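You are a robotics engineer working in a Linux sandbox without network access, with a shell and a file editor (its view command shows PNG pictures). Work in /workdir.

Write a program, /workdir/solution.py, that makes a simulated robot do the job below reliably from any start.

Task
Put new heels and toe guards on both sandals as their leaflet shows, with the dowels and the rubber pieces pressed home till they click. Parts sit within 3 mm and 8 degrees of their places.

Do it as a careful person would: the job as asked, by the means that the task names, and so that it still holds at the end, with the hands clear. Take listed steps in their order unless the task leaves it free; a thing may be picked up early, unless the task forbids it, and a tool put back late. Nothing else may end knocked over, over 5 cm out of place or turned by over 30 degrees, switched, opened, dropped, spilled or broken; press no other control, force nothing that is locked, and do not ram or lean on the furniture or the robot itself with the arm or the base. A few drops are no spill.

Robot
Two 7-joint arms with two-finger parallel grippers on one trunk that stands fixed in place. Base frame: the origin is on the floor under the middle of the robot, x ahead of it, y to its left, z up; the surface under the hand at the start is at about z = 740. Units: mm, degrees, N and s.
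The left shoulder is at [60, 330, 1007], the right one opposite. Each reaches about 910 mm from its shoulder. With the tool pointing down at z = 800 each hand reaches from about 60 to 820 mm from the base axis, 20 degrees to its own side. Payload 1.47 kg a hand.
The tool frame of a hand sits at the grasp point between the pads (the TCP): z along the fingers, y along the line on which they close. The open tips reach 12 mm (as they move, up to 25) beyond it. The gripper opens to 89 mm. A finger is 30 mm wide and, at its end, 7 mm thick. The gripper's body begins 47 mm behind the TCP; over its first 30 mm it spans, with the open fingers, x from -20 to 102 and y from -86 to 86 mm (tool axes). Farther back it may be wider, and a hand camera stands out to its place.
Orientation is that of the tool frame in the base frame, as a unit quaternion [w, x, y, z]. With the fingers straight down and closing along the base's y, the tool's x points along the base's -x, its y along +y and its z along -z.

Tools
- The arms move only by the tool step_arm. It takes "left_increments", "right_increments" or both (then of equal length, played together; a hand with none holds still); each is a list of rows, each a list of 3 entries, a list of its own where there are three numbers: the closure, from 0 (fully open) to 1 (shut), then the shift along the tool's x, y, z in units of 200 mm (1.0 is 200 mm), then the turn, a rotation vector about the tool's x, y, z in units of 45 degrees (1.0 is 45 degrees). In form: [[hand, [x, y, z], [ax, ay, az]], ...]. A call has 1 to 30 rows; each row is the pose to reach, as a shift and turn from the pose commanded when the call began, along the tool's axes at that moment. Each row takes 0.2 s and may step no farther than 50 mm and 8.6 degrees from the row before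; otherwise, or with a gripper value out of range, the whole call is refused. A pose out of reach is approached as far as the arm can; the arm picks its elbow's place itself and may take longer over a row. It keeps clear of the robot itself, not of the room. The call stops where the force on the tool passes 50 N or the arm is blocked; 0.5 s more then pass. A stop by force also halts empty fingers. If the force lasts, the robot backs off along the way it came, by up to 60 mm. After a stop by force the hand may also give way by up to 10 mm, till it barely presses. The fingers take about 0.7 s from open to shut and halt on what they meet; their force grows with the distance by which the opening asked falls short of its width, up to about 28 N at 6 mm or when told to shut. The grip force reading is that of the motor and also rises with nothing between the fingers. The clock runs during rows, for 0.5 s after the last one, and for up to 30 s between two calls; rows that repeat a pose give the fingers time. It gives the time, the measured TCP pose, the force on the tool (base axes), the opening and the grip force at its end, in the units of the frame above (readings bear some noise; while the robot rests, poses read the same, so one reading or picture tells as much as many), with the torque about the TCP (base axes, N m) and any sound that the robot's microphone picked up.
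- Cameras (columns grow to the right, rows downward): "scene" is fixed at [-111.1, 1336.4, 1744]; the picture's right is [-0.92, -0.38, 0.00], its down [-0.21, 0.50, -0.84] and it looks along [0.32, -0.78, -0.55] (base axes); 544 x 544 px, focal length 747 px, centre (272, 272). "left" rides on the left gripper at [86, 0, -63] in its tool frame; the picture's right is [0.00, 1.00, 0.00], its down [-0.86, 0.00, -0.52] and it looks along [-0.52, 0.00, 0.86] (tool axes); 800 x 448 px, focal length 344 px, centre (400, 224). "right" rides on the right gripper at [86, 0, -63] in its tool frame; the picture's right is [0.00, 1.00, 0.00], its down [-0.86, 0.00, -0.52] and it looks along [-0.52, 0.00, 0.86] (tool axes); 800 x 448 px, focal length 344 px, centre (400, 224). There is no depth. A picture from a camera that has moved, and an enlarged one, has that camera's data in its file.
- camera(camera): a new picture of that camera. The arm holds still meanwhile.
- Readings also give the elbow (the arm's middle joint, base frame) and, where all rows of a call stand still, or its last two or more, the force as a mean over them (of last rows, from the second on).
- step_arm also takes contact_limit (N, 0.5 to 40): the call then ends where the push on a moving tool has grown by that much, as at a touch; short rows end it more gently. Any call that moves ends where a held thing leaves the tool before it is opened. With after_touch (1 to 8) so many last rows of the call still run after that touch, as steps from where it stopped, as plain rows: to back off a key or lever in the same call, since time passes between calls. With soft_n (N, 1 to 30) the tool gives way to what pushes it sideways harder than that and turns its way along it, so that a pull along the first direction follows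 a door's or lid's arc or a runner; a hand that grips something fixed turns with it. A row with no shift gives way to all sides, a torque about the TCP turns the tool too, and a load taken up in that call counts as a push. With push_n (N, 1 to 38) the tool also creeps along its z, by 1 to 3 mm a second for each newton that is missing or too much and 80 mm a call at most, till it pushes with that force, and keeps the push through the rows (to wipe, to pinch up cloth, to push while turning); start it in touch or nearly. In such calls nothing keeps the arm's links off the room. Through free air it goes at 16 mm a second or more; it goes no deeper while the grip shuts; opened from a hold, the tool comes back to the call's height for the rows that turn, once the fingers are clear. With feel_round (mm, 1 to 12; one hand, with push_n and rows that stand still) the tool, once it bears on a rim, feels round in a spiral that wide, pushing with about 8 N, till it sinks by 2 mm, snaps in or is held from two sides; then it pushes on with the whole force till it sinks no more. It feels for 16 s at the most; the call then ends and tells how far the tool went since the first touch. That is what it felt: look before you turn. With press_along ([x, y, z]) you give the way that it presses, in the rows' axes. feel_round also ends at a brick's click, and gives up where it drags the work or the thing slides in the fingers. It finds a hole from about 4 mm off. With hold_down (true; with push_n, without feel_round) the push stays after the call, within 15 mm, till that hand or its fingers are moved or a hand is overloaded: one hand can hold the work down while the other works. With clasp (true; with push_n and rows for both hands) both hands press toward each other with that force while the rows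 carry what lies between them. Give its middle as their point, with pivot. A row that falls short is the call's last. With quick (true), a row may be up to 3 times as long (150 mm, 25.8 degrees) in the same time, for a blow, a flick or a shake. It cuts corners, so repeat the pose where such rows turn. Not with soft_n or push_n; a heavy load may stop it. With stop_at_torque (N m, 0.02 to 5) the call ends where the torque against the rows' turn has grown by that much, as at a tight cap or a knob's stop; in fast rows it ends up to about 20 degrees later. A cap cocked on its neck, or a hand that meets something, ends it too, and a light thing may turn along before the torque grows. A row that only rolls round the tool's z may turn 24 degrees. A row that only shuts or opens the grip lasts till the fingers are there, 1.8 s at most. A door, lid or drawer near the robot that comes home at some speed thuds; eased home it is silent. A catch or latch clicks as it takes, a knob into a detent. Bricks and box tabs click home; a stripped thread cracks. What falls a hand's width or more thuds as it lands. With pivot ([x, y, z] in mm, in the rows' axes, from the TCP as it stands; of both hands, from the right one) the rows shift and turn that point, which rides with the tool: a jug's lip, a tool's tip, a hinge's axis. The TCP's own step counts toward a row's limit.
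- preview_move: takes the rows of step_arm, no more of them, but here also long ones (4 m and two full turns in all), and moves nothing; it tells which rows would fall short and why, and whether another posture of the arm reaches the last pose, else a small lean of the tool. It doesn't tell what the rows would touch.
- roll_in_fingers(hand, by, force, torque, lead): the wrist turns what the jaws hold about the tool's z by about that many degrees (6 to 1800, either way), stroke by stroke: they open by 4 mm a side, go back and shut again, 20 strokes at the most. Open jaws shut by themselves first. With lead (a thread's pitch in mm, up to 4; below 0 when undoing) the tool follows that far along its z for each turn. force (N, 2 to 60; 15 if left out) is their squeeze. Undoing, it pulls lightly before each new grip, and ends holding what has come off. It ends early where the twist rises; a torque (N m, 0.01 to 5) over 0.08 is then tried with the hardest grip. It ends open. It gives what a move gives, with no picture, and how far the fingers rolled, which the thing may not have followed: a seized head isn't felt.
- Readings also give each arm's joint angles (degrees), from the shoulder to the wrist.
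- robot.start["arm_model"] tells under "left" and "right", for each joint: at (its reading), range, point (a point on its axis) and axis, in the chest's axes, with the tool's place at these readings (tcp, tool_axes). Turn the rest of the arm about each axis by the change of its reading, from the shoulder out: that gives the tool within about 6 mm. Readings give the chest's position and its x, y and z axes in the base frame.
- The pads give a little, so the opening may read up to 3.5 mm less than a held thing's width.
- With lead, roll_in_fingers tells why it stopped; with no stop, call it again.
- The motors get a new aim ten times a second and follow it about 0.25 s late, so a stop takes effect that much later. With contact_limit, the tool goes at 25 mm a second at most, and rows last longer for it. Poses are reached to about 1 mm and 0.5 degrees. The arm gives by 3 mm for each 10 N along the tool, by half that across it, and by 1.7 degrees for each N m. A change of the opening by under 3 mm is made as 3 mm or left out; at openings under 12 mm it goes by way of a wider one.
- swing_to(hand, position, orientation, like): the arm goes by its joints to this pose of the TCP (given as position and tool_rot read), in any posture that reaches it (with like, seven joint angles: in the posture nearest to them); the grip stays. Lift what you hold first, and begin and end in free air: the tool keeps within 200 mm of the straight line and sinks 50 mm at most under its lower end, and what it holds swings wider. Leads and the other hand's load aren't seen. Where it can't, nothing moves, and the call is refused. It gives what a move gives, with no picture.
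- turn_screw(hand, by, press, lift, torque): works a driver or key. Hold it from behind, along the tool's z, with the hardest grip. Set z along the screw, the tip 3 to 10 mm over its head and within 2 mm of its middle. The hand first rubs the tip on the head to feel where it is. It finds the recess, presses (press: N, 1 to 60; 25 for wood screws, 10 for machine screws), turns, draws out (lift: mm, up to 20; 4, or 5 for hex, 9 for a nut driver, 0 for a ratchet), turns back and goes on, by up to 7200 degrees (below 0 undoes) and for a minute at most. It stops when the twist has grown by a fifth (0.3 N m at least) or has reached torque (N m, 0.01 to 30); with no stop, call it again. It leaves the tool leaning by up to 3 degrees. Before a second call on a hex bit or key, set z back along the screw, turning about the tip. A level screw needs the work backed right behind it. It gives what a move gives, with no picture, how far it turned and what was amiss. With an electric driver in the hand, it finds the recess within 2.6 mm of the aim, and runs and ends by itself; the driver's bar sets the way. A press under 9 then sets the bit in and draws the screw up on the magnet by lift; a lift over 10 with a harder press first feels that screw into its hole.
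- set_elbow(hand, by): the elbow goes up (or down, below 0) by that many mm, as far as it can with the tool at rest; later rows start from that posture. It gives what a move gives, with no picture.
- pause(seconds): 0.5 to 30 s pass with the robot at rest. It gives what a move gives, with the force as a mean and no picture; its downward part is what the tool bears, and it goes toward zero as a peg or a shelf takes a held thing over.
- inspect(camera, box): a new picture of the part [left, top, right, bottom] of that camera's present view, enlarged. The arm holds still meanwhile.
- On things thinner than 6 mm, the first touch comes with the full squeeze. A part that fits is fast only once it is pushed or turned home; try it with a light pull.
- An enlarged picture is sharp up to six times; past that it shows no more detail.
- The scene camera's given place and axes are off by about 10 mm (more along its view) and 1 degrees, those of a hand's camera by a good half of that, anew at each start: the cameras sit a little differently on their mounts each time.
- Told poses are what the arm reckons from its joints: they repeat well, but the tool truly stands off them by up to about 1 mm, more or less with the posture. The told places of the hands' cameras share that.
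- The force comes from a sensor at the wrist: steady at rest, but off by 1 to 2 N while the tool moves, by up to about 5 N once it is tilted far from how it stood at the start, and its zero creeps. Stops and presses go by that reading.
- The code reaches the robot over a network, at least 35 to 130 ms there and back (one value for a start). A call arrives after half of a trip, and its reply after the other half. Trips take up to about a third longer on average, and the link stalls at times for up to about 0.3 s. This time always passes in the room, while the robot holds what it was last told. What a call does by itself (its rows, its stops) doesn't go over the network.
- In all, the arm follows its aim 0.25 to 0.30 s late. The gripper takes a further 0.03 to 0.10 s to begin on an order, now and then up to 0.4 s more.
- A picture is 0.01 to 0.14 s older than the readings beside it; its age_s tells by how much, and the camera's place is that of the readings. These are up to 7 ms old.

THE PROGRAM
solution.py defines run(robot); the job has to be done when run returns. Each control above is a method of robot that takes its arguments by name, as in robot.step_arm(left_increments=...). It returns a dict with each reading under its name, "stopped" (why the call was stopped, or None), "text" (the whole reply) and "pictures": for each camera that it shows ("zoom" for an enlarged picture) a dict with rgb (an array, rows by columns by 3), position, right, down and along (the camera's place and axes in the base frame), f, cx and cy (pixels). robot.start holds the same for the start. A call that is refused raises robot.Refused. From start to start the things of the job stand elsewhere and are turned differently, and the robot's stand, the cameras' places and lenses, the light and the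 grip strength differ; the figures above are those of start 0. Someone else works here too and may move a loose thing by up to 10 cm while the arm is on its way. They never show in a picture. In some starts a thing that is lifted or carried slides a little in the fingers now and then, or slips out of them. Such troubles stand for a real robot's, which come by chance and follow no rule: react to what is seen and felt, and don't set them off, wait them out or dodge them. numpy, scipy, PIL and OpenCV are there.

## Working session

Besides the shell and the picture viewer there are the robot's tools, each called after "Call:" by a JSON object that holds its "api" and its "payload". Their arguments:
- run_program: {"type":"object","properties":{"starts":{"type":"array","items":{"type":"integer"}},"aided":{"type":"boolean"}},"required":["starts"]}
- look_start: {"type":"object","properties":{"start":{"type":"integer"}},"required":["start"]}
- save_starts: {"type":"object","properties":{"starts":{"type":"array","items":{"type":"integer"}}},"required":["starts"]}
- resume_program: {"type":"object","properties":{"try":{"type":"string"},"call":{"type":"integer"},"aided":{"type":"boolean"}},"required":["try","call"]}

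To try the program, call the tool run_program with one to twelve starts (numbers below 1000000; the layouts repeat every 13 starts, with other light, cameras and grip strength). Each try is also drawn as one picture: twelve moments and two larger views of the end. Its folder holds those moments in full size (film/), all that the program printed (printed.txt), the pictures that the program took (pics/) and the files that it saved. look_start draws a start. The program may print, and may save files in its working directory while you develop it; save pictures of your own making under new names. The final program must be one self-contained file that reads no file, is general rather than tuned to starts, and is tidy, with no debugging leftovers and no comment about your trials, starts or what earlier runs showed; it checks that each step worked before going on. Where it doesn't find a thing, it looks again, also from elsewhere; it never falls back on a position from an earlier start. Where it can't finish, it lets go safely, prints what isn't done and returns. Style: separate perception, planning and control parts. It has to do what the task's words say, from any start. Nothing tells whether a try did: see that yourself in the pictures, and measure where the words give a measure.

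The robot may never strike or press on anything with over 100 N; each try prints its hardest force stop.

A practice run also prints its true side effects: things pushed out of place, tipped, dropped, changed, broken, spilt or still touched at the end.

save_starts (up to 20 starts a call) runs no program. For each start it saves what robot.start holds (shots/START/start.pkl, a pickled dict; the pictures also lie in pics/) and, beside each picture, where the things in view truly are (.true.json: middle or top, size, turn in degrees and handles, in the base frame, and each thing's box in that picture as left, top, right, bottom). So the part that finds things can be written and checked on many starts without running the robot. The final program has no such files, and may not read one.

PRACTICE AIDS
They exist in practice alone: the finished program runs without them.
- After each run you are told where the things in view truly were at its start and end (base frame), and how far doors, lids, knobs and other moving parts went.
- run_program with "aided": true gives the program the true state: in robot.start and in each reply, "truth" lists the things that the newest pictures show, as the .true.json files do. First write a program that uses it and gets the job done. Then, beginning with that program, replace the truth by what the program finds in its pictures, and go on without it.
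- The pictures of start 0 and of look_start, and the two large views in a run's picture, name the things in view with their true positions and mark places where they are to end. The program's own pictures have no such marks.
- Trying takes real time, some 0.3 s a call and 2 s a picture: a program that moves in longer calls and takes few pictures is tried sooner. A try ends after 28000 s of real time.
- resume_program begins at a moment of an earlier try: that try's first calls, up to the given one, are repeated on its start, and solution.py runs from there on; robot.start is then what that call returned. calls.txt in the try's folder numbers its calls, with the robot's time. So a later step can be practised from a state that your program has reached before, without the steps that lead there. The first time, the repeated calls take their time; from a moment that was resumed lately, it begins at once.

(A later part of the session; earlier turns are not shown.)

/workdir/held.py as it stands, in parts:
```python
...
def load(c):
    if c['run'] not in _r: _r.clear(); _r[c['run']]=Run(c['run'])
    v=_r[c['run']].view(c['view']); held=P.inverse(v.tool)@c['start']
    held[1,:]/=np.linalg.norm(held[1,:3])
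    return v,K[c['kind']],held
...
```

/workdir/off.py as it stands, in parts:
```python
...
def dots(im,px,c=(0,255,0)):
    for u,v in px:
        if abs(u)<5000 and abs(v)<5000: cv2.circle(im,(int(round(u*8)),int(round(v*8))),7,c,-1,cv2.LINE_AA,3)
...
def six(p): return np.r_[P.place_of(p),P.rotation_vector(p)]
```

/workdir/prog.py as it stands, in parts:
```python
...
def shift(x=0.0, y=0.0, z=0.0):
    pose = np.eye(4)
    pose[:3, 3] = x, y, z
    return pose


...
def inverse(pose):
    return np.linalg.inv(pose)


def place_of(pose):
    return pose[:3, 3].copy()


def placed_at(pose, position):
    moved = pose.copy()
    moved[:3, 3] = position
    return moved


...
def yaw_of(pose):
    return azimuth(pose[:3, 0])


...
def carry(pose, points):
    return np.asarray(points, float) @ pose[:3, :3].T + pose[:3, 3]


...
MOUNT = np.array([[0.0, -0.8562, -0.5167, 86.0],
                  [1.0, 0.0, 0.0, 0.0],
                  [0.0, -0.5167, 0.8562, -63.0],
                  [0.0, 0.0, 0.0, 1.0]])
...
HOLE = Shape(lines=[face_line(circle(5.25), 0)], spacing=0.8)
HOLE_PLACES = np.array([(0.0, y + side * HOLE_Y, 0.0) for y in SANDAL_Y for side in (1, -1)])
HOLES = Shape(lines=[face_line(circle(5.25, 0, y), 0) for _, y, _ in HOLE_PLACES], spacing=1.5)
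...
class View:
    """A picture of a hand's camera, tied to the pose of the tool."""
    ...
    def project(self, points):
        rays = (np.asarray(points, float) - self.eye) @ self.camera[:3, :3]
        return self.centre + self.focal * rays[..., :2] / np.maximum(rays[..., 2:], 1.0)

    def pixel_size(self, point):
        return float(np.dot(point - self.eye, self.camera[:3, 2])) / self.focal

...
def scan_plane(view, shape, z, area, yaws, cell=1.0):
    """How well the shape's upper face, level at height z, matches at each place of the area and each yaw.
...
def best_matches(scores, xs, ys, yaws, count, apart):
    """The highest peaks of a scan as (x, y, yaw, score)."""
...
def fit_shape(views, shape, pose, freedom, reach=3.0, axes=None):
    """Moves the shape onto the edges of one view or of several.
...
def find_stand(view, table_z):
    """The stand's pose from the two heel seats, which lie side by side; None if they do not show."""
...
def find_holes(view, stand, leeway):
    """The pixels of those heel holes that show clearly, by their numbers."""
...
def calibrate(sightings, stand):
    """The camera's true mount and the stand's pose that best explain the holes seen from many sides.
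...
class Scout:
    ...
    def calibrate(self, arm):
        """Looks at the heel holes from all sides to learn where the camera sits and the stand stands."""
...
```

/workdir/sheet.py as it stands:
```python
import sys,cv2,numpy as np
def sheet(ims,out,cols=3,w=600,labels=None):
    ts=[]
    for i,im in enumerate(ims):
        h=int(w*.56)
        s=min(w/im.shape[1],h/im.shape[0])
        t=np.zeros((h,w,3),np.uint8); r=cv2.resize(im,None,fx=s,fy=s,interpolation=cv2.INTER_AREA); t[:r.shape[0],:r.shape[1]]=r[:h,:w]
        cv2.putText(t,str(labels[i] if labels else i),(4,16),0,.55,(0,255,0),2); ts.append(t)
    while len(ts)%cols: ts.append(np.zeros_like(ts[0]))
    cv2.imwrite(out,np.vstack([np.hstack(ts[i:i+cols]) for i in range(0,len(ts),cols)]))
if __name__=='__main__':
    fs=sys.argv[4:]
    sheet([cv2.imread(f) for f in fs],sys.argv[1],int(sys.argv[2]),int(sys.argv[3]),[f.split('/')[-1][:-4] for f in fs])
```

Call:
{"api": "run_program", "payload": {"starts": [400,401,402,403,404,405,406,407,408,409,410,411]}}

```text
start 400: the program ran to its end; ended at 542 s after 333 calls; force stops 0; side effects: none; picture: runs/037_start400/film.png
truly, at the start (base frame, mm): heel lift middle [413.0, 109.0, 744.0], turned -138.0 degrees; heel block middle [555.0, 119.0, 755.0], turned 125.0 degrees; heel lift middle [439.0, 203.0, 744.0], turned -84.0 degrees; heel block middle [708.0, 104.0, 755.0], turned 108.0 degrees; dowel middle [425.0, 7.0, 773.0], turned -90.0 degrees; dowel middle [425.0, -38.0, 773.0], turned -90.0 degrees; heel tip middle [685.0, -199.0, 745.0], turned 52.0 degrees; toe guard middle [426.0, -190.0, 745.0], turned -149.0 degrees; dowel middle [425.0, -83.0, 773.0], turned -90.0 degrees; dowel middle [425.0, -128.0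, 773.0], turned -90.0 degrees; heel tip middle [638.0, -284.0, 745.0], turned 40.0 degrees; toe guard middle [512.0, -253.0, 745.0], turned -149.0 degrees; dowel block middle [425.0, -60.0, 751.0], turned -90.0 degrees; phone middle [560.0, 300.0, 779.0], turned -90.0 degrees; battery pack middle [450.0, 300.0, 751.0], turned -90.0 degrees; foam cover middle [630.0, 265.0, 766.0], turned -90.0 degrees
truly, at the end (base frame, mm): heel lift middle [528.0, 0.0, 819.0], turned -90.0 degrees; heel block middle [528.0, 0.0, 838.0], turned -90.0 degrees; heel lift middle [528.0, -120.0, 819.0], turned -90.0 degrees; heel block middle [529.0, -120.0, 838.0], turned -90.0 degrees; dowel middle [530.0, -131.0, 831.0], turned -90.0 degrees; dowel middle [530.0, -109.0, 831.0], turned -90.0 degrees; heel tip middle [529.0, -120.0, 859.0], turned -90.0 degrees; toe guard middle [709.0, -120.0, 858.0], turned -90.0 degrees; dowel middle [530.0, -11.0, 831.0], turned -90.0 degrees; dowel middle [530.0, 11.0, 831.0], turned -90.0 degrees; ring light base middle [590.0, 500.0, 756.0], turned -90.0 degrees; phone arm middle [456.0, 691.0, 753.0], turned -90.0 degrees; phone middle [560.0, 300.0, 779.0], turned -90.0 degrees; microphone middle [630.0, 345.0, 786.0], turned -90.0 degrees; battery pack middle [450.0, 300.0, 751.0], turned -90.0 degrees; lower pole middle [700.0, 345.0, 789.0], turned -90.0 degrees
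All parts are on.

start 401: the program ran to its end; ended at 2910 s after 1142 calls; force stops 0; side effects: none; picture: runs/037_start401/film.png
truly, at the start (base frame, mm): heel lift middle [262.0, 295.0, 744.0], turned 97.0 degrees; heel block middle [412.0, 199.0, 755.0], turned 41.0 degrees; heel lift middle [300.0, 200.0, 744.0], turned -21.0 degrees; heel block middle [537.0, 200.0, 755.0], turned 87.0 degrees; dowel middle [290.0, 70.0, 773.0], turned -89.0 degrees; dowel middle [291.0, 25.0, 773.0], turned -89.0 degrees; heel tip middle [487.0, -157.0, 745.0], turned 85.0 degrees; toe guard middle [248.0, -132.0, 745.0], turned -146.0 degrees; dowel middle [292.0, -20.0, 773.0], turned -89.0 degrees; dowel middle [293.0, -65.0, 773.0], turned -89.0 degrees; heel tip middle [565.0, -160.0, 745.0], turned 158.0 degrees; toe guard middle [326.0, -130.0, 745.0], turned -92.0 degrees; dowel block middle [291.0, 2.0, 751.0], turned -89.0 degrees; phone middle [410.0, 400.0, 779.0], turned -90.0 degrees; foam cover middle [480.0, 365.0, 766.0], turned -90.0 degrees; battery pack middle [300.0, 400.0, 751.0], turned -90.0 degrees
truly, at the end (base frame, mm): heel lift middle [379.0, -20.0, 819.0], turned -89.0 degrees; heel block middle [379.0, -20.0, 838.0], turned -89.0 degrees; heel lift middle [378.0, 101.0, 819.0], turned -89.0 degrees; heel block middle [379.0, 101.0, 838.0], turned -90.0 degrees; heel tip middle [379.0, 100.0, 859.0], turned -90.0 degrees; toe guard middle [559.0, -20.0, 858.0], turned -90.0 degrees; heel tip middle [445.0, 59.0, 755.0], turned 24.0 degrees; toe guard middle [559.0, 100.0, 858.0], turned -89.0 degrees; microphone middle [480.0, 445.0, 786.0], turned -90.0 degrees; phone middle [410.0, 400.0, 779.0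], turned -90.0 degrees; lower pole middle [550.0, 445.0, 789.0], turned -90.0 degrees; foam cover middle [480.0, 365.0, 766.0], turned -90.0 degrees; ring light parts board middle [480.0, 400.0, 752.0], turned -90.0 degrees; upper pole middle [550.0, 355.0, 781.0], turned -90.0 degrees; battery pack middle [300.0, 400.0, 751.0], turned -90.0 degrees; ring light leaflet middle [734.0, 600.0, 873.0], turned -90.0 degrees
heel tip on the left sandal: it left the fingers
heel tip on the right sandal: no heel tip is to be seen where a hand can take it
heel tip on the right sandal: no heel tip is to be seen where a hand can take it
heel tip on the right sandal: no heel tip is to be seen where a hand can take it
heel tip on the right sandal: no heel tip is to be seen where a hand can take it
heel tip on the right sandal: no heel tip is to be seen where a hand can take it
heel tip on the right sandal: no heel tip is to be seen where a hand can take it
Not done: heel tip on the right sandal

start 402: the program ran to its end; ended at 539 s after 329 calls; force stops 0; side effects: none; picture: runs/037_start402/film.png
truly, at the start (base frame, mm): heel lift middle [273.0, 220.0, 744.0], turned -39.0 degrees; heel block middle [387.0, 143.0, 755.0], turned 109.0 degrees; heel lift middle [288.0, 129.0, 744.0], turned -68.0 degrees; heel block middle [528.0, 193.0, 755.0], turned 77.0 degrees; dowel middle [289.0, 53.0, 773.0], turned -92.0 degrees; dowel middle [287.0, 8.0, 773.0], turned -92.0 degrees; heel tip middle [479.0, -185.0, 745.0], turned -101.0 degrees; toe guard middle [374.0, -218.0, 745.0], turned -69.0 degrees; dowel middle [286.0, -37.0, 773.0], turned -92.0 degrees; dowel middle [284.0, -82.0, 773.0], turned -92.0 degrees; heel tip middle [569.0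, -225.0, 745.0], turned -147.0 degrees; toe guard middle [287.0, -192.0, 745.0], turned 76.0 degrees; foam cover middle [480.0, 315.0, 766.0], turned -90.0 degrees; phone middle [410.0, 350.0, 779.0], turned -90.0 degrees; upper pole middle [550.0, 305.0, 781.0], turned -90.0 degrees; microphone middle [480.0, 395.0, 786.0], turned -90.0 degrees
truly, at the end (base frame, mm): heel lift middle [379.0, -70.0, 819.0], turned -89.0 degrees; heel block middle [378.0, -70.0, 838.0], turned -90.0 degrees; heel lift middle [379.0, 50.0, 819.0], turned -90.0 degrees; heel block middle [379.0, 50.0, 838.0], turned -89.0 degrees; dowel middle [380.0, -81.0, 831.0], turned -90.0 degrees; dowel middle [380.0, -59.0, 831.0], turned -91.0 degrees; heel tip middle [379.0, 50.0, 859.0], turned -90.0 degrees; toe guard middle [560.0, 50.0, 858.0], turned -90.0 degrees; dowel middle [380.0, 39.0, 831.0], turned -90.0 degrees; dowel middle [380.0, 61.0, 831.0], turned -90.0 degrees; heel tip middle [379.0, -70.0, 859.0], turned -90.0 degrees; toe guard middle [559.0, -70.0, 858.0], turned -90.0 degrees; microphone middle [480.0, 395.0, 786.0], turned -90.0 degrees; ring light base middle [440.0, 550.0, 756.0], turned -90.0 degrees; lower pole middle [550.0, 395.0, 789.0], turned -90.0 degrees; phone middle [410.0, 350.0, 779.0], turned -90.0 degrees
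All parts are on.

start 403: the program ran to its end; ended at 546 s after 325 calls; force stops 0; side effects: none; picture: runs/037_start403/film.png
truly, at the start (base frame, mm): heel lift middle [288.0, 224.0, 744.0], turned -175.0 degrees; heel block middle [456.0, 162.0, 755.0], turned 76.0 degrees; heel lift middle [375.0, 205.0, 744.0], turned -89.0 degrees; heel block middle [554.0, 141.0, 755.0], turned -158.0 degrees; dowel middle [287.0, 84.0, 773.0], turned -107.0 degrees; dowel middle [274.0, 41.0, 773.0], turned -107.0 degrees; heel tip middle [467.0, -194.0, 745.0], turned 81.0 degrees; toe guard middle [254.0, -150.0, 745.0], turned -116.0 degrees; dowel middle [261.0, -3.0, 773.0], turned -107.0 degrees; dowel middle [248.0, -46.0, 773.0], turned -107.0 degrees; heel tip middle [565.0, -199.0, 745.0], turned 15.0 degrees; toe guard middle [377.0, -165.0, 745.0], turned -108.0 degrees; foam cover middle [480.0, 315.0, 766.0], turned -90.0 degrees; phone middle [410.0, 350.0, 779.0], turned -90.0 degrees; upper pole middle [550.0, 305.0, 781.0], turned -90.0 degrees; microphone middle [480.0, 395.0, 786.0], turned -90.0 degrees
truly, at the end (base frame, mm): heel lift middle [378.0, -70.0, 819.0], turned -90.0 degrees; heel block middle [379.0, 49.0, 838.0], turned -91.0 degrees; heel lift middle [378.0, 49.0, 819.0], turned -90.0 degrees; heel block middle [378.0, -70.0, 838.0], turned -90.0 degrees; dowel middle [380.0, -81.0, 831.0], turned -90.0 degrees; dowel middle [380.0, -59.0, 831.0], turned -90.0 degrees; heel tip middle [379.0, 50.0, 859.0], turned -90.0 degrees; toe guard middle [559.0, -70.0, 858.0], turned -90.0 degrees; dowel middle [380.0, 39.0, 831.0], turned -89.0 degrees; dowel middle [380.0, 61.0, 831.0], turned -90.0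 degrees; heel tip middle [379.0, -70.0, 859.0], turned -90.0 degrees; toe guard middle [560.0, 50.0, 860.0], turned -89.0 degrees; microphone middle [480.0, 395.0, 786.0], turned -90.0 degrees; ring light base middle [440.0, 550.0, 756.0], turned -90.0 degrees; lower pole middle [550.0, 395.0, 789.0], turned -90.0 degrees; phone middle [410.0, 350.0, 779.0], turned -90.0 degrees
All parts are on.

start 404: the program ran to its end; ended at 145 s after 65 calls; force stops 0; side effects: none; picture: runs/037_start404/film.png
truly, at the start (base frame, mm): heel lift middle [409.0, 156.0, 744.0], turned -111.0 degrees; heel block middle [502.0, 147.0, 755.0], turned -82.0 degrees; heel lift middle [414.0, 245.0, 744.0], turned 16.0 degrees; heel block middle [649.0, 149.0, 755.0], turned 63.0 degrees; dowel middle [379.0, 59.0, 773.0], turned -104.0 degrees; dowel middle [368.0, 15.0, 773.0], turned -104.0 degrees; heel tip middle [541.0, -199.0, 745.0], turned -105.0 degrees; toe guard middle [427.0, -142.0, 745.0], turned -93.0 degrees; dowel middle [357.0, -28.0, 773.0], turned -104.0 degrees; dowel middle [346.0, -72.0, 773.0], turned -104.0 degrees; heel tip middle [662.0, -207.0, 745.0], turned 156.0 degrees; toe guard middle [462.0, -232.0, 745.0], turned 85.0 degrees; dowel block middle [362.0, -7.0, 751.0], turned -104.0 degrees; battery pack middle [400.0, 350.0, 751.0], turned -90.0 degrees; phone middle [510.0, 350.0, 779.0], turned -90.0 degrees; foam cover middle [580.0, 315.0, 766.0], turned -90.0 degrees
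truly, at the end (base frame, mm): heel lift middle [409.0, 156.0, 744.0], turned -111.0 degrees; heel block middle [502.0, 147.0, 755.0], turned -82.0 degrees; heel lift middle [414.0, 245.0, 744.0], turned 16.0 degrees; heel block middle [649.0, 149.0, 755.0], turned 63.0 degrees; dowel middle [379.0, 59.0, 773.0], turned -104.0 degrees; dowel middle [368.0, 15.0, 773.0], turned -104.0 degrees; heel tip middle [541.0, -199.0, 745.0], turned -105.0 degrees; toe guard middle [427.0, -142.0, 745.0], turned -93.0 degrees; dowel middle [357.0, -28.0, 773.0], turned -104.0 degrees; dowel middle [346.0, -72.0, 773.0], turned -104.0 degrees; heel tip middle [662.0, -207.0, 745.0], turned 156.0 degrees; toe guard middle [462.0, -232.0, 745.0], turned 85.0 degrees; microphone middle [580.0, 395.0, 786.0], turned -90.0 degrees; phone middle [510.0, 350.0, 779.0], turned -90.0 degrees; ring light base middle [540.0, 550.0, 756.0], turned -90.0 degrees; battery pack middle [400.0, 350.0, 751.0], turned -90.0 degrees
the right camera does not show the heel holes clearly
Not done: dowel on the left sandal, dowel on the left sandal, dowel on the right sandal, dowel on the right sandal, heel lift on the left sandal, heel lift on the right sandal, heel block on the left sandal, heel block on the right sandal, heel tip on the left sandal, heel tip on the right sandal, toe guard on the left sandal, toe guard on the right sandal

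start 405: the program ran to its end; ended at 566 s after 337 calls; force stops 0; side effects: none; picture: runs/037_start405/film.png
truly, at the start (base frame, mm): heel lift middle [379.0, 217.0, 744.0], turned 148.0 degrees; heel block middle [592.0, 195.0, 755.0], turned 135.0 degrees; heel lift middle [433.0, 131.0, 744.0], turned -78.0 degrees; heel block middle [682.0, 188.0, 755.0], turned -150.0 degrees; dowel middle [339.0, 90.0, 773.0], turned -88.0 degrees; dowel middle [340.0, 45.0, 773.0], turned -88.0 degrees; heel tip middle [694.0, -233.0, 745.0], turned -1.0 degrees; toe guard middle [525.0, -217.0, 745.0], turned 176.0 degrees; dowel middle [342.0, 0.0, 773.0], turned -88.0 degrees; dowel middle [343.0, -45.0, 773.0], turned -88.0 degrees; heel tip middle [449.0, -179.0, 745.0], turned 147.0 degrees; toe guard middle [598.0, -209.0, 745.0], turned -123.0 degrees; phone middle [510.0, 350.0, 779.0], turned -90.0 degrees; battery pack middle [400.0, 350.0, 751.0], turned -90.0 degrees; foam cover middle [580.0, 315.0, 766.0], turned -90.0 degrees; microphone middle [580.0, 395.0, 786.0], turned -90.0 degrees
truly, at the end (base frame, mm): heel lift middle [479.0, -70.0, 819.0], turned -91.0 degrees; heel block middle [479.0, -70.0, 838.0], turned -90.0 degrees; heel lift middle [479.0, 50.0, 819.0], turned -90.0 degrees; heel block middle [479.0, 50.0, 838.0], turned -90.0 degrees; dowel middle [480.0, -81.0, 831.0], turned -90.0 degrees; dowel middle [480.0, -59.0, 831.0], turned -90.0 degrees; heel tip middle [479.0, 50.0, 859.0], turned -90.0 degrees; toe guard middle [660.0, 50.0, 858.0], turned -90.0 degrees; heel tip middle [479.0, -70.0, 859.0], turned -90.0 degrees; toe guard middle [659.0, -70.0, 858.0], turned -90.0 degrees;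 microphone middle [580.0, 395.0, 786.0], turned -90.0 degrees; phone middle [510.0, 350.0, 779.0], turned -90.0 degrees; ring light base middle [540.0, 550.0, 756.0], turned -90.0 degrees; battery pack middle [400.0, 350.0, 751.0], turned -90.0 degrees; lower pole middle [650.0, 395.0, 789.0], turned -90.0 degrees; ring light parts board middle [580.0, 350.0, 752.0], turned -90.0 degrees
heel tip on the left sandal: the fingers shut to 38.0 mm, not to 49.3
All parts are on.

start 406: the program ran to its end; ended at 545 s after 317 calls; force stops 0; side effects: none; picture: runs/037_start406/film.png
truly, at the start (base frame, mm): heel lift middle [255.0, 199.0, 744.0], turned -8.0 degrees; heel block middle [482.0, 148.0, 755.0], turned 5.0 degrees; heel lift middle [379.0, 177.0, 744.0], turned -39.0 degrees; heel block middle [563.0, 202.0, 755.0], turned -173.0 degrees; dowel middle [318.0, 78.0, 773.0], turned -91.0 degrees; dowel middle [317.0, 33.0, 773.0], turned -91.0 degrees; heel tip middle [405.0, -239.0, 745.0], turned -154.0 degrees; toe guard middle [236.0, -127.0, 745.0], turned -98.0 degrees; dowel middle [316.0, -12.0, 773.0], turned -91.0 degrees; dowel middle [315.0, -57.0, 773.0], turned -91.0 degrees; heel tip middle [587.0, -197.0, 745.0], turned 40.0 degrees; toe guard middle [497.0, -188.0, 745.0], turned -83.0 degrees; dowel block middle [316.0, 10.0, 751.0], turned -91.0 degrees; phone middle [410.0, 350.0, 779.0], turned -90.0 degrees; foam cover middle [480.0, 315.0, 766.0], turned -90.0 degrees; upper pole middle [550.0, 305.0, 781.0], turned -90.0 degrees
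truly, at the end (base frame, mm): heel lift middle [379.0, -70.0, 819.0], turned -90.0 degrees; heel block middle [378.0, -70.0, 838.0], turned -90.0 degrees; heel lift middle [378.0, 49.0, 819.0], turned -90.0 degrees; heel block middle [378.0, 50.0, 838.0], turned -89.0 degrees; dowel middle [380.0, -81.0, 831.0], turned -120.0 degrees; dowel middle [380.0, -59.0, 831.0], turned 179.0 degrees; heel tip middle [379.0, 50.0, 859.0], turned -90.0 degrees; toe guard middle [559.0, -70.0, 858.0], turned -90.0 degrees; dowel middle [380.0, 39.0, 831.0], turned -90.0 degrees; dowel middle [380.0, 61.0, 831.0], turned -135.0 degrees; toe guard middle [559.0, 50.0, 858.0], turned -90.0 degrees; microphone middle [480.0, 395.0, 786.0], turned -90.0 degrees; ring light base middle [440.0, 550.0, 756.0], turned -90.0 degrees; lower pole middle [550.0, 395.0, 789.0], turned -90.0 degrees; phone middle [410.0, 350.0, 779.0], turned -90.0 degrees; ring light parts board middle [480.0, 350.0, 752.0], turned -90.0 degrees
All parts are on.

start 407: the program ran to its end; ended at 599 s after 346 calls; force stops 0; side effects: none; picture: runs/037_start407/film.png
truly, at the start (base frame, mm): heel lift middle [293.0, 190.0, 744.0], turned -168.0 degrees; heel block middle [314.0, 276.0, 755.0], turned -95.0 degrees; heel lift middle [392.0, 253.0, 744.0], turned -90.0 degrees; heel block middle [493.0, 219.0, 755.0], turned -14.0 degrees; dowel middle [294.0, 97.0, 773.0], turned -86.0 degrees; dowel middle [298.0, 52.0, 773.0], turned -86.0 degrees; heel tip middle [381.0, -164.0, 745.0], turned 6.0 degrees; toe guard middle [276.0, -119.0, 745.0], turned -1.0 degrees; dowel middle [301.0, 7.0, 773.0], turned -86.0 degrees; dowel middle [305.0, -38.0, 773.0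], turned -86.0 degrees; heel tip middle [469.0, -132.0, 745.0], turned 152.0 degrees; toe guard middle [378.0, -94.0, 745.0], turned 44.0 degrees; phone middle [410.0, 400.0, 779.0], turned -90.0 degrees; foam cover middle [480.0, 365.0, 766.0], turned -90.0 degrees; upper pole middle [550.0, 355.0, 781.0], turned -90.0 degrees; microphone middle [480.0, 445.0, 786.0], turned -90.0 degrees
truly, at the end (base frame, mm): heel lift middle [378.0, 101.0, 819.0], turned -90.0 degrees; heel block middle [379.0, 100.0, 838.0], turned -90.0 degrees; heel lift middle [379.0, -20.0, 819.0], turned -90.0 degrees; heel block middle [379.0, -20.0, 838.0], turned -90.0 degrees; dowel middle [380.0, -31.0, 831.0], turned -90.0 degrees; dowel middle [380.0, -9.0, 831.0], turned -90.0 degrees; heel tip middle [379.0, -20.0, 859.0], turned -90.0 degrees; toe guard middle [560.0, 100.0, 858.0], turned -90.0 degrees; dowel middle [380.0, 89.0, 831.0], turned -90.0 degrees; dowel middle [380.0, 111.0, 831.0], turned -90.0 degrees; heel tip middle [379.0, 100.0, 859.0], turned -90.0 degrees; toe guard middle [559.0, -20.0, 858.0], turned -90.0 degrees; microphone middle [480.0, 445.0, 786.0], turned -90.0 degrees; phone middle [410.0, 400.0, 779.0], turned -90.0 degrees; lower pole middle [550.0, 445.0, 789.0], turned -90.0 degrees; foam cover middle [480.0, 365.0, 766.0], turned -90.0 degrees
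heel lift on the right sandal: it left the fingers
All parts are on.

start 408: the program ran to its end; ended at 532 s after 322 calls; force stops 0; side effects: none; picture: runs/037_start408/film.png
truly, at the start (base frame, mm): heel lift middle [274.0, 200.0, 744.0], turned 146.0 degrees; heel block middle [434.0, 188.0, 755.0], turned -91.0 degrees; heel lift middle [359.0, 160.0, 744.0], turned -89.0 degrees; heel block middle [573.0, 168.0, 755.0], turned -13.0 degrees; dowel middle [240.0, 63.0, 773.0], turned -94.0 degrees; dowel middle [237.0, 18.0, 773.0], turned -94.0 degrees; heel tip middle [403.0, -169.0, 745.0], turned -63.0 degrees; toe guard middle [251.0, -148.0, 745.0], turned 101.0 degrees; dowel middle [234.0, -27.0, 773.0], turned -94.0 degrees; dowel middle [231.0, -72.0, 773.0], turned -94.0 degrees; heel tip middle [566.0, -180.0, 745.0], turned -26.0 degrees; toe guard middle [323.0, -146.0, 745.0], turned -2.0 degrees; phone middle [410.0, 350.0, 779.0], turned -90.0 degrees; foam cover middle [480.0, 315.0, 766.0], turned -90.0 degrees; upper pole middle [550.0, 305.0, 781.0], turned -90.0 degrees; microphone middle [480.0, 395.0, 786.0], turned -90.0 degrees
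truly, at the end (base frame, mm): heel lift middle [378.0, 50.0, 819.0], turned -90.0 degrees; heel block middle [378.0, 50.0, 838.0], turned -90.0 degrees; heel lift middle [379.0, -70.0, 819.0], turned -90.0 degrees; heel block middle [378.0, -70.0, 838.0], turned -90.0 degrees; dowel middle [380.0, -81.0, 831.0], turned -90.0 degrees; dowel middle [380.0, -59.0, 831.0], turned -89.0 degrees; heel tip middle [379.0, 50.0, 859.0], turned -90.0 degrees; toe guard middle [560.0, 50.0, 858.0], turned -90.0 degrees; dowel middle [380.0, 39.0, 831.0], turned -89.0 degrees; dowel middle [380.0, 61.0, 831.0], turned -90.0 degrees; heel tip middle [379.0, -70.0, 859.0], turned -90.0 degrees; toe guard middle [559.0, -70.0, 858.0], turned -90.0 degrees; microphone middle [480.0, 395.0, 786.0], turned -90.0 degrees; ring light base middle [440.0, 550.0, 756.0], turned -90.0 degrees; lower pole middle [550.0, 395.0, 789.0], turned -90.0 degrees; phone middle [410.0, 350.0, 779.0], turned -90.0 degrees
All parts are on.

start 409: the program ran to its end; ended at 597 s after 357 calls; force stops 0; side effects: none; picture: runs/037_start409/film.png
truly, at the start (base frame, mm): heel lift middle [311.0, 53.0, 744.0], turned 71.0 degrees; heel block middle [421.0, 50.0, 755.0], turned -122.0 degrees; heel lift middle [302.0, 151.0, 744.0], turned -147.0 degrees; heel block middle [509.0, 54.0, 755.0], turned -85.0 degrees; dowel middle [281.0, -21.0, 773.0], turned -78.0 degrees; dowel middle [291.0, -65.0, 773.0], turned -78.0 degrees; heel tip middle [431.0, -300.0, 745.0], turned -149.0 degrees; toe guard middle [290.0, -293.0, 745.0], turned -155.0 degrees; dowel middle [300.0, -109.0, 773.0], turned -78.0 degrees; dowel middle [310.0, -153.0, 773.0], turned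 -78.0 degrees; heel tip middle [529.0, -291.0, 745.0], turned -140.0 degrees; toe guard middle [358.0, -264.0, 745.0], turned -91.0 degrees; phone middle [410.0, 250.0, 779.0], turned -90.0 degrees; foam cover middle [480.0, 215.0, 766.0], turned -90.0 degrees; upper pole middle [550.0, 205.0, 781.0], turned -90.0 degrees; microphone middle [480.0, 295.0, 786.0], turned -90.0 degrees
truly, at the end (base frame, mm): heel lift middle [379.0, -50.0, 819.0], turned -91.0 degrees; heel block middle [378.0, -50.0, 838.0], turned -90.0 degrees; heel lift middle [378.0, -170.0, 819.0], turned -90.0 degrees; heel block middle [379.0, -171.0, 838.0], turned -90.0 degrees; dowel middle [380.0, -181.0, 831.0], turned -91.0 degrees; dowel middle [380.0, -159.0, 831.0], turned -90.0 degrees; heel tip middle [379.0, -50.0, 859.0], turned -90.0 degrees; toe guard middle [559.0, -170.0, 858.0], turned -90.0 degrees; heel tip middle [379.0, -170.0, 859.0], turned -90.0 degrees; toe guard middle [559.0, -50.0, 858.0], turned -90.0 degrees; ring light base middle [440.0, 450.0, 756.0], turned -90.0 degrees; microphone middle [480.0, 295.0, 786.0], turned -90.0 degrees; lower pole middle [550.0, 295.0, 789.0], turned -90.0 degrees; phone middle [410.0, 250.0, 779.0], turned -90.0 degrees; ring light parts board middle [480.0, 250.0, 752.0], turned -90.0 degrees; foam cover middle [480.0, 215.0, 766.0], turned -90.0 degrees
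heel lift on the left sandal: it left the fingers
heel block on the right sandal: it left the fingers
All parts are on.

start 410: the program ran to its end; ended at 604 s after 369 calls; force stops 0; side effects: none; picture: runs/037_start410/film.png
truly, at the start (base frame, mm): heel lift middle [288.0, 195.0, 744.0], turned -5.0 degrees; heel block middle [599.0, 174.0, 755.0], turned 64.0 degrees; heel lift middle [413.0, 206.0, 744.0], turned -115.0 degrees; heel block middle [623.0, 266.0, 755.0], turned -161.0 degrees; dowel middle [338.0, 109.0, 773.0], turned -92.0 degrees; dowel middle [337.0, 64.0, 773.0], turned -92.0 degrees; heel tip middle [444.0, -113.0, 745.0], turned 6.0 degrees; toe guard middle [362.0, -167.0, 745.0], turned -1.0 degrees; dowel middle [335.0, 19.0, 773.0], turned -92.0 degrees; dowel middle [334.0, -26.0, 773.0], turned -92.0 degrees; heel tip middle [562.0, -160.0, 745.0], turned 62.0 degrees; toe guard middle [290.0, -88.0, 745.0], turned -87.0 degrees; phone middle [460.0, 400.0, 779.0], turned -90.0 degrees; foam cover middle [530.0, 365.0, 766.0], turned -90.0 degrees; microphone middle [530.0, 445.0, 786.0], turned -90.0 degrees; battery pack middle [350.0, 400.0, 751.0], turned -90.0 degrees
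truly, at the end (base frame, mm): heel lift middle [428.0, -21.0, 819.0], turned -90.0 degrees; heel block middle [429.0, 99.0, 838.0], turned -90.0 degrees; heel lift middle [428.0, 100.0, 819.0], turned -91.0 degrees; heel block middle [428.0, -20.0, 838.0], turned -90.0 degrees; dowel middle [430.0, -31.0, 831.0], turned -90.0 degrees; dowel middle [430.0, -9.0, 831.0], turned -90.0 degrees; heel tip middle [429.0, -20.0, 859.0], turned -90.0 degrees; toe guard middle [610.0, 100.0, 858.0], turned -90.0 degrees; dowel middle [430.0, 89.0, 831.0], turned -90.0 degrees; dowel middle [430.0, 111.0, 831.0], turned -90.0 degrees; heel tip middle [429.0, 100.0, 859.0], turned -90.0 degrees; microphone middle [530.0, 445.0, 786.0], turned -90.0 degrees; phone middle [460.0, 400.0, 779.0], turned -90.0 degrees; lower pole middle [600.0, 445.0, 789.0], turned -90.0 degrees; ring light base middle [490.0, 600.0, 756.0], turned -90.0 degrees; foam cover middle [530.0, 365.0, 766.0], turned -90.0 degrees
heel lift on the left sandal: it left the fingers
heel tip on the right sandal: the fingers shut to 35.6 mm, not to 46.7
All parts are on.

start 411: the program ran to its end; ended at 638 s after 366 calls; force stops 0; side effects: none; picture: runs/037_start411/film.png
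truly, at the start (base frame, mm): heel lift middle [297.0, 138.0, 744.0], turned 92.0 degrees; heel block middle [447.0, 193.0, 755.0], turned 112.0 degrees; heel lift middle [327.0, 247.0, 744.0], turned -177.0 degrees; heel block middle [546.0, 137.0, 755.0], turned 129.0 degrees; dowel middle [288.0, 52.0, 773.0], turned -97.0 degrees; dowel middle [283.0, 7.0, 773.0], turned -97.0 degrees; heel tip middle [627.0, -229.0, 745.0], turned 98.0 degrees; toe guard middle [448.0, -182.0, 745.0], turned 40.0 degrees; dowel middle [277.0, -38.0, 773.0], turned -97.0 degrees; dowel middle [271.0, -82.0, 773.0], turned -97.0 degrees; heel tip middle [532.0, -148.0, 745.0], turned -117.0 degrees; toe guard middle [551.0, -219.0, 745.0], turned -169.0 degrees; dowel block middle [280.0, -15.0, 751.0], turned -97.0 degrees; phone middle [410.0, 350.0, 779.0], turned -90.0 degrees; foam cover middle [480.0, 315.0, 766.0], turned -90.0 degrees; upper pole middle [550.0, 305.0, 781.0], turned -90.0 degrees
truly, at the end (base frame, mm): heel lift middle [378.0, 50.0, 819.0], turned -90.0 degrees; heel block middle [379.0, 49.0, 838.0], turned -90.0 degrees; heel lift middle [378.0, -71.0, 819.0], turned -90.0 degrees; heel block middle [378.0, -70.0, 838.0], turned -90.0 degrees; dowel middle [380.0, -81.0, 831.0], turned -90.0 degrees; dowel middle [380.0, -59.0, 831.0], turned -105.0 degrees; dowel middle [380.0, 39.0, 831.0], turned -90.0 degrees; dowel middle [380.0, 61.0, 831.0], turned -90.0 degrees; heel tip middle [379.0, -70.0, 859.0], turned -90.0 degrees; microphone middle [480.0, 395.0, 786.0], turned -90.0 degrees; lower pole middle [550.0, 395.0, 789.0], turned -90.0 degrees; phone middle [410.0, 350.0, 779.0], turned -90.0 degrees; ring light parts board middle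 [480.0, 350.0, 752.0], turned -90.0 degrees; foam cover middle [480.0, 315.0, 766.0], turned -90.0 degrees; upper pole middle [550.0, 305.0, 781.0], turned -90.0 degrees; battery pack middle [300.0, 350.0, 751.0], turned -90.0 degrees
heel block on the right sandal: it left the fingers
All parts are on.
```

```bash
cd /workdir && ls runs/037_start404/pics | head -60 | tr '\n' ' '; echo; tail -n 45 runs/037_start403/calls.txt | cut -c1-220; cat off.py | head -50
```

```text
000_left.json 000_left.png 000_right.json 000_right.png 000_scene.json 000_scene.png 005_right.json 005_right.png 008_right.json 008_right.png 011_right.json 011_right.png 014_right.json 014_right.png 016_right.json 016_right.png 019_right.json 019_right.png 028_right.json 028_right.png 031_right.json 031_right.png 033_right.json 033_right.png 036_right.json 036_right.png 039_right.json 039_right.png 041_right.json 041_right.png 044_right.json 044_right.png 055_right.json 055_right.png 058_right.json 058_right.png 060_right.json 060_right.png 063_right.json 063_right.png 067_right.json 067_right.png 070_right.json 070_right.png 073_right.json 073_right.png 077_right.json 077_right.png 
281 484.6 s step_arm
282 485.4 s step_arm
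283 486.3 s step_arm
284 487.2 s step_arm
285 488.0 s step_arm
286 488.9 s step_arm
287 489.8 s step_arm
288 490.6 s step_arm
289 491.5 s step_arm
290 492.4 s step_arm
291 493.2 s step_arm
292 495.0 s step_arm
293 496.1 s step_arm
294 497.8 s step_arm
295 497.9 s camera
296 503.1 s step_arm
297 505.7 s step_arm
298 505.8 s camera
299 506.9 s step_arm
300 510.8 s step_arm
301 511.8 s step_arm
302 513.1 s step_arm
303 517.5 s step_arm
304 517.6 s camera
305 519.6 s step_arm
306 522.1 s step_arm
307 523.0 s step_arm
308 523.8 s step_arm
309 524.7 s step_arm
310 525.6 s step_arm
311 526.4 s step_arm
312 527.2 s step_arm
313 528.1 s step_arm
314 528.9 s step_arm
315 529.8 s step_arm
316 530.6 s step_arm
317 532.5 s step_arm
318 533.6 s step_arm
319 535.2 s step_arm
320 535.3 s camera
321 538.6 s step_arm
322 538.8 s camera
323 540.2 s step_arm
324 541.5 s step_arm
325 545.5 s step_arm
"""offline helpers"""
import pickle,glob,cv2,sys,numpy as np
sys.path.insert(0,'/workdir')
import prog as P
from sheet import sheet
np.set_printoptions(precision=2,suppress=True,linewidth=200)
class Run:
    def __init__(s,d):
        s.d=d=glob.glob(f'/workdir/runs/{d}')[0]; s.log=pickle.load(open(d+'/log.pkl','rb'))
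        fs=[f for f in glob.glob(d+'/pics/*.png') if not f.split('/')[-1].startswith('000')]
        fs.sort(key=lambda f:int(f.split('/')[-1].split('_')[0]))
        s.fs=fs[len(fs)-s.log['pictures']:]; s.n=len(s.log['views'])
    def file(s,i):
        p=s.log['views'][i]['picture']
        return s.fs[p['k']-1] if p['k'] else f"{s.d}/pics/000_{p['name']}.png"
    def view(s,i,mount=None):
        v=s.log['views'][i]; p=dict(v['picture'],rgb=cv2.imread(s.file(i))[...,::-1])
        w=P.View(p,v['tcp'],v['opening'],v['mount'] if mount is None else mount); w.truth=v['truth']; w.call=p['n']; w.caller=v['caller']
        return w
    def overlay(s,i,last=4,minsup=0):
        im=cv2.imread(s.file(i)); fits=[f for f in s.log['fits'] if f['view']==i and f['support']>=minsup][-last:]
        for f in fits:
            c=(0,255,0) if f['support']>.5 else (0,0,255)
            dots(im,f['px'],c)
            if len(f['px']): cv2.putText(im,'%.2f'%f['support'],tuple(int(x) for x in f['px'].min(0)),0,.5,c,1)
        return im
def dots(im,px,c=(0,255,0)):
    for u,v in px:
        if abs(u)<5000 and abs(v)<5000: cv2.circle(im,(int(round(u*8)),int(round(v*8))),7,c,-1,cv2.LINE_AA,3)
def draw(im,view,shape,pose,c=(0,255,0)):
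    w=P.carry(pose,shape.edges(P.carry(P.inverse(pose),view.eye))[0]); dots(im,view.project(w[view.shows(w)]),c)
def bgr(view): return np.ascontiguousarray(np.uint8(view.rgb[...,::-1]))
def six(p): return np.r_[P.place_of(p),P.rotation_vector(p)]
```

```bash
cd /workdir && cat runs/037_start404/pics/005_right.json; ls runs/037_start404 runs/037_start404/film; python3 - <<'EOF'
import cv2,numpy as np
fs=['005','008','011','014','016','019']
ims=[cv2.resize(cv2.imread(f'/workdir/runs/037_start404/pics/{f}_right.png'),(640,358),interpolation=cv2.INTER_AREA) for f in fs]
cv2.imwrite('/tmp/o.png',np.vstack([np.hstack(ims[i:i+2]) for i in (0,2,4)]))
EOF
```

```text
{"position": [347.7, -13.4, 970.1], "right": [-0.0029, 1.0, 0.0009], "down": [0.6937, 0.0014, 0.7203], "along": [0.7203, 0.0027, -0.6937], "f": 344.1, "cx": 400.0, "cy": 224.0, "age_s": 0.025}runs/037_start404:
calls.txt
film
film.png
pics
printed.txt
solution.py

runs/037_start404/film:
00_0s.png
01_11s.png
02_22s.png
03_31s.png
04_42s.png
05_59s.png
06_74s.png
07_90s.png
08_105s.png
09_112s.png
10_134s.png
11_145s.png
```

View /tmp/o.png

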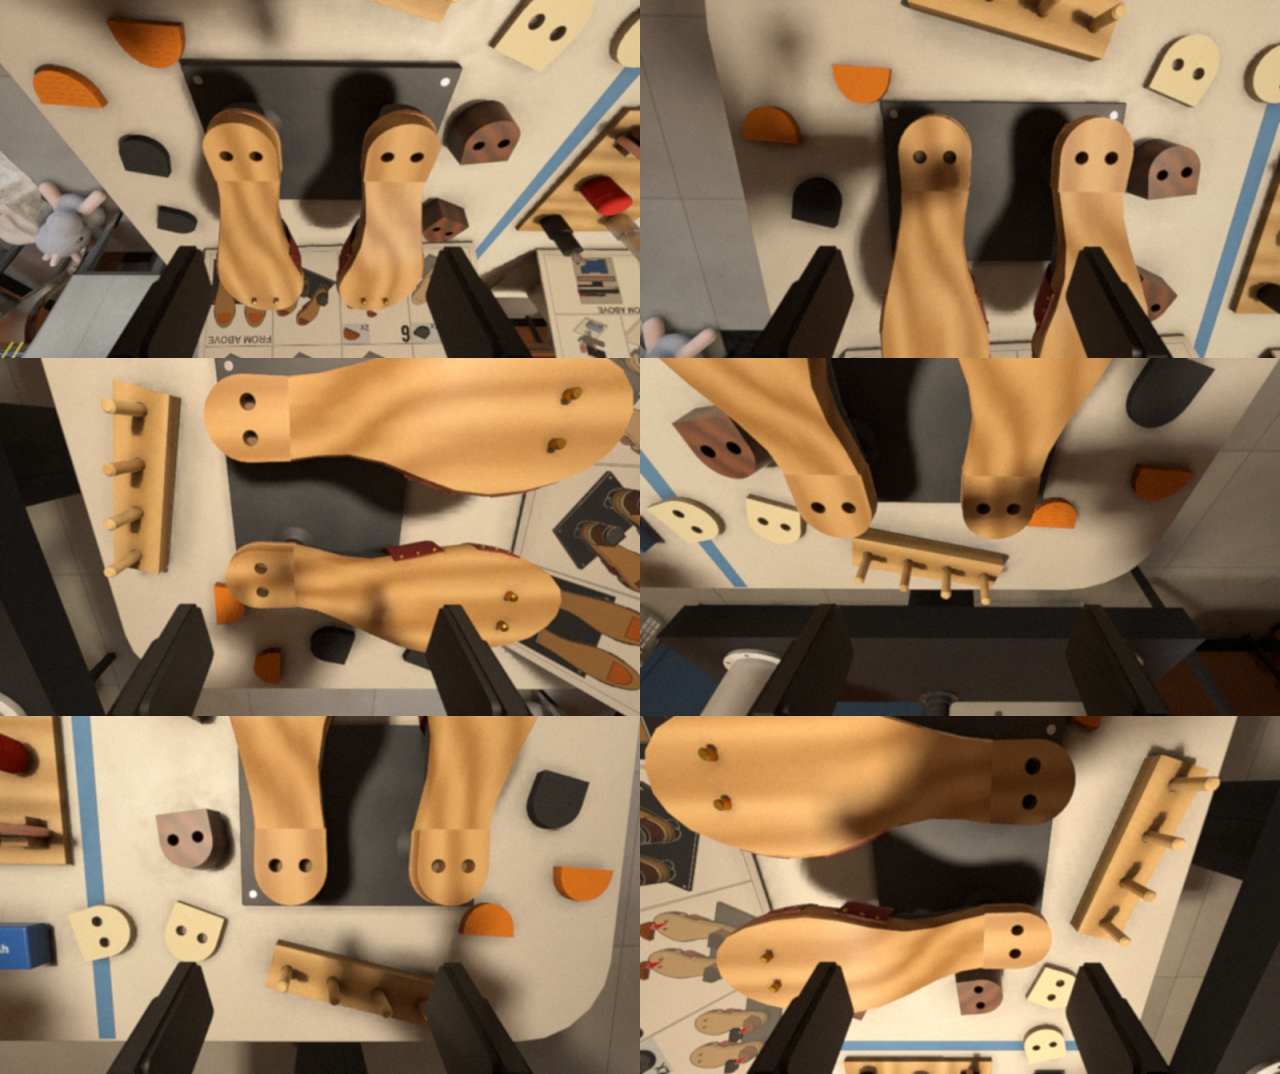

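```bash
cd /workdir && cat > t47.py <<'EOF'
from off import *
from prog import *
import json
P.note=lambda *a:None
def pic(run,name,mount=MOUNT,opening=88.8):
    d=json.load(open(f'/workdir/runs/{run}/pics/{name}.json')); d['rgb']=cv2.imread(f'/workdir/runs/{run}/pics/{name}.png')[...,::-1]
    axes=np.array([d['right'],d['down'],d['along']]).T; R=axes@MOUNT[:3,:3].T
    return View(d,np.array(d['position'])-R@MOUNT[:3,3],opening,mount)
def names(run): return sorted((f.split('/')[-1][:-4] for f in glob.glob(f'/workdir/runs/{run}/pics/*.png')),key=lambda n:int(n.split('_')[0]))
if __name__=='__main__':
    run='037_start404'
    for n in ('000_left','000_right','028_right','055_right','077_right'):
        s=find_stand(pic(run,n),740); print(n,None if s is None else six(s))
    stand=find_stand(pic(run,'000_left'),740)
    if stand is None: stand=find_stand(pic(run,'000_right'),740)
    for group in (['005','008','011','014','016','019'],['031','033','036','039','041','044']):
        S=[]
        for n in group:
            v=pic(run,n+'_right'); h=find_holes(v,stand,35.); S.append((v,h)); print(n,{k:p.round(1).tolist() for k,p in h.items()})
        m,s,e=calibrate(S,stand); print(six(inverse(MOUNT)@m),six(s),e)
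        for v,h in S: print([((v.project(carry(s,HOLE_PLACES[k]))-p)*v.pixel_size(carry(s,HOLE_PLACES[k]))).round(1).tolist() for k,p in h.items()])
EOF
python3 t47.py
```

```text
000_left [475.65 -11.2  813.66   0.     0.     0.19]
000_right [486.67 -10.42 810.48   0.     0.    -0.33]
028_right [483.72 -12.85 813.     0.     0.    -0.2 ]
055_right [483.87 -12.67 812.93   0.     0.    -0.17]
077_right [483.89 -12.99 812.52   0.     0.    -0.14]
005 {}
008 {}
011 {0: [309.0, 54.5], 1: [312.7, 100.1], 2: [325.5, 262.9], 3: [327.7, 292.7]}
014 {1: [260.5, 187.4], 2: [428.7, 188.7], 3: [466.4, 188.9]}
016 {0: [344.0, 186.6], 1: [381.6, 186.8], 2: [547.4, 187.4], 3: [584.7, 187.5]}
019 {}
[-1.19 -2.23 -1.5  -0.04  0.36 -0.  ] [481.   -11.33 814.88   0.     0.    -0.24] 0.05274441901160587
[]
[]
[[0.0, 0.0], [-0.0, -0.0], [-0.0, 0.0], [0.0, -0.0]]
[[0.1, 0.0], [0.1, -0.0], [-0.0, -0.0]]
[[-0.0, -0.0], [-0.2, -0.0], [0.0, 0.0], [-0.0, 0.0]]
[]
031 {}
033 {}
036 {0: [258.8, 61.5], 1: [275.2, 105.9], 2: [334.0, 264.5], 3: [344.7, 293.6]}
039 {}
041 {0: [349.1, 228.1], 1: [385.4, 218.4], 2: [547.7, 175.2], 3: [584.7, 165.3]}
044 {}
[-1.28 -1.89 -0.67  0.12  0.37  0.05] [481.04 -11.25 814.1    0.     0.    -0.27] 0.04508563181552996
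[]
[]
[[0.0, 0.1], [-0.0, -0.1], [-0.0, 0.0], [0.0, -0.0]]
[]
[[0.1, -0.0], [-0.1, 0.0], [0.1, -0.0], [-0.0, 0.0]]
[]
```

```bash
cd /workdir && cat > t48.py <<'EOF'
from t47 import *
run='037_start404'
stand=find_stand(pic(run,'000_left'),740)
for n in ['005','008','011','014','016','019','031','033','039','044']:
    view=pic(run,n+'_right'); leeway=35.
    yaws = [yaw_of(stand)]
    sight = place_of(stand) - view.eye
    matches = []
    for scale in np.arange(0.86, 1.15, 0.02):
        x, y, z = view.eye + scale * sight
        scan = scan_plane(view, HOLES, z, (x - leeway, x + leeway, y - leeway, y + leeway), yaws)
        matches += [(score, x, y, z) for x, y, _, score in best_matches(*scan, yaws, 1, leeway)]
    f = fit_shape(view, HOLES, placed_at(stand, max(matches)[1:]), (3, 3, 6, 2, 0, 2), reach=2.5); row=f.pose
    hs=[fit_shape(view, HOLE, row @ shift(*place), (1, 1, 0, 0, 0, 0), reach=0.8) for place in HOLE_PLACES]
    print(n,np.round(max(matches),2),six(row),round(f.support,2),[round(h.support,2) for h in hs])
    if n=='005':
        im=bgr(view); 
        big=cv2.resize(im[160:230,250:560],None,fx=4,fy=4,interpolation=cv2.INTER_CUBIC)
        for h in hs: dots(big,(view.project(carry(h.pose,HOLE.corners))-(250,160)+.5)*4-.5)
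        cv2.imwrite('/tmp/o.png',big)
EOF
python3 t48.py
```

```text
005 [  0.35 483.09 -11.24 816.79] [484.56 -11.68 815.44   0.18   0.    -0.21] 0.65 [0.6, 0.61, 0.69, 0.73]
008 [  0.38 483.65 -11.2  813.66] [484.17 -11.72 813.26   0.09   0.    -0.26] 0.71 [0.59, 0.61, 0.82, 0.87]
011 [  0.31 480.65 -14.2  813.66] [480.8  -13.72 814.04  -0.25  -0.    -0.29] 0.86 [0.89, 0.9, 0.86, 0.81]
014 [  0.39 477.65 -11.2  813.66] [478.32 -11.16 814.87   0.16   0.    -0.45] 0.71 [0.64, 0.7, 0.77, 0.78]
016 [  0.31 478.65 -11.2  813.66] [478.75 -11.28 812.81  -0.    -0.    -0.27] 0.88 [0.81, 0.86, 0.92, 0.92]
019 [  0.41 481.65  -8.2  813.66] [481.28  -8.4  812.75   0.62   0.    -0.52] 0.69 [0.56, 0.58, 0.85, 0.84]
031 [  0.36 483.19 -11.23 816.73] [484.2  -11.79 815.77   0.11   0.    -0.29] 0.66 [0.59, 0.63, 0.71, 0.75]
033 [  0.36 484.65 -11.2  813.66] [484.35 -11.95 813.57   0.4    0.    -0.22] 0.72 [0.6, 0.59, 0.84, 0.88]
039 [  0.36 479.9  -10.4  816.96] [478.18 -10.49 814.96   0.42   0.    -0.56] 0.7 [0.56, 0.61, 0.81, 0.82]
044 [  0.41 481.65  -8.2  813.66] [481.95  -8.27 812.9    0.74   0.    -0.52] 0.7 [0.54, 0.58, 0.83, 0.9]
```

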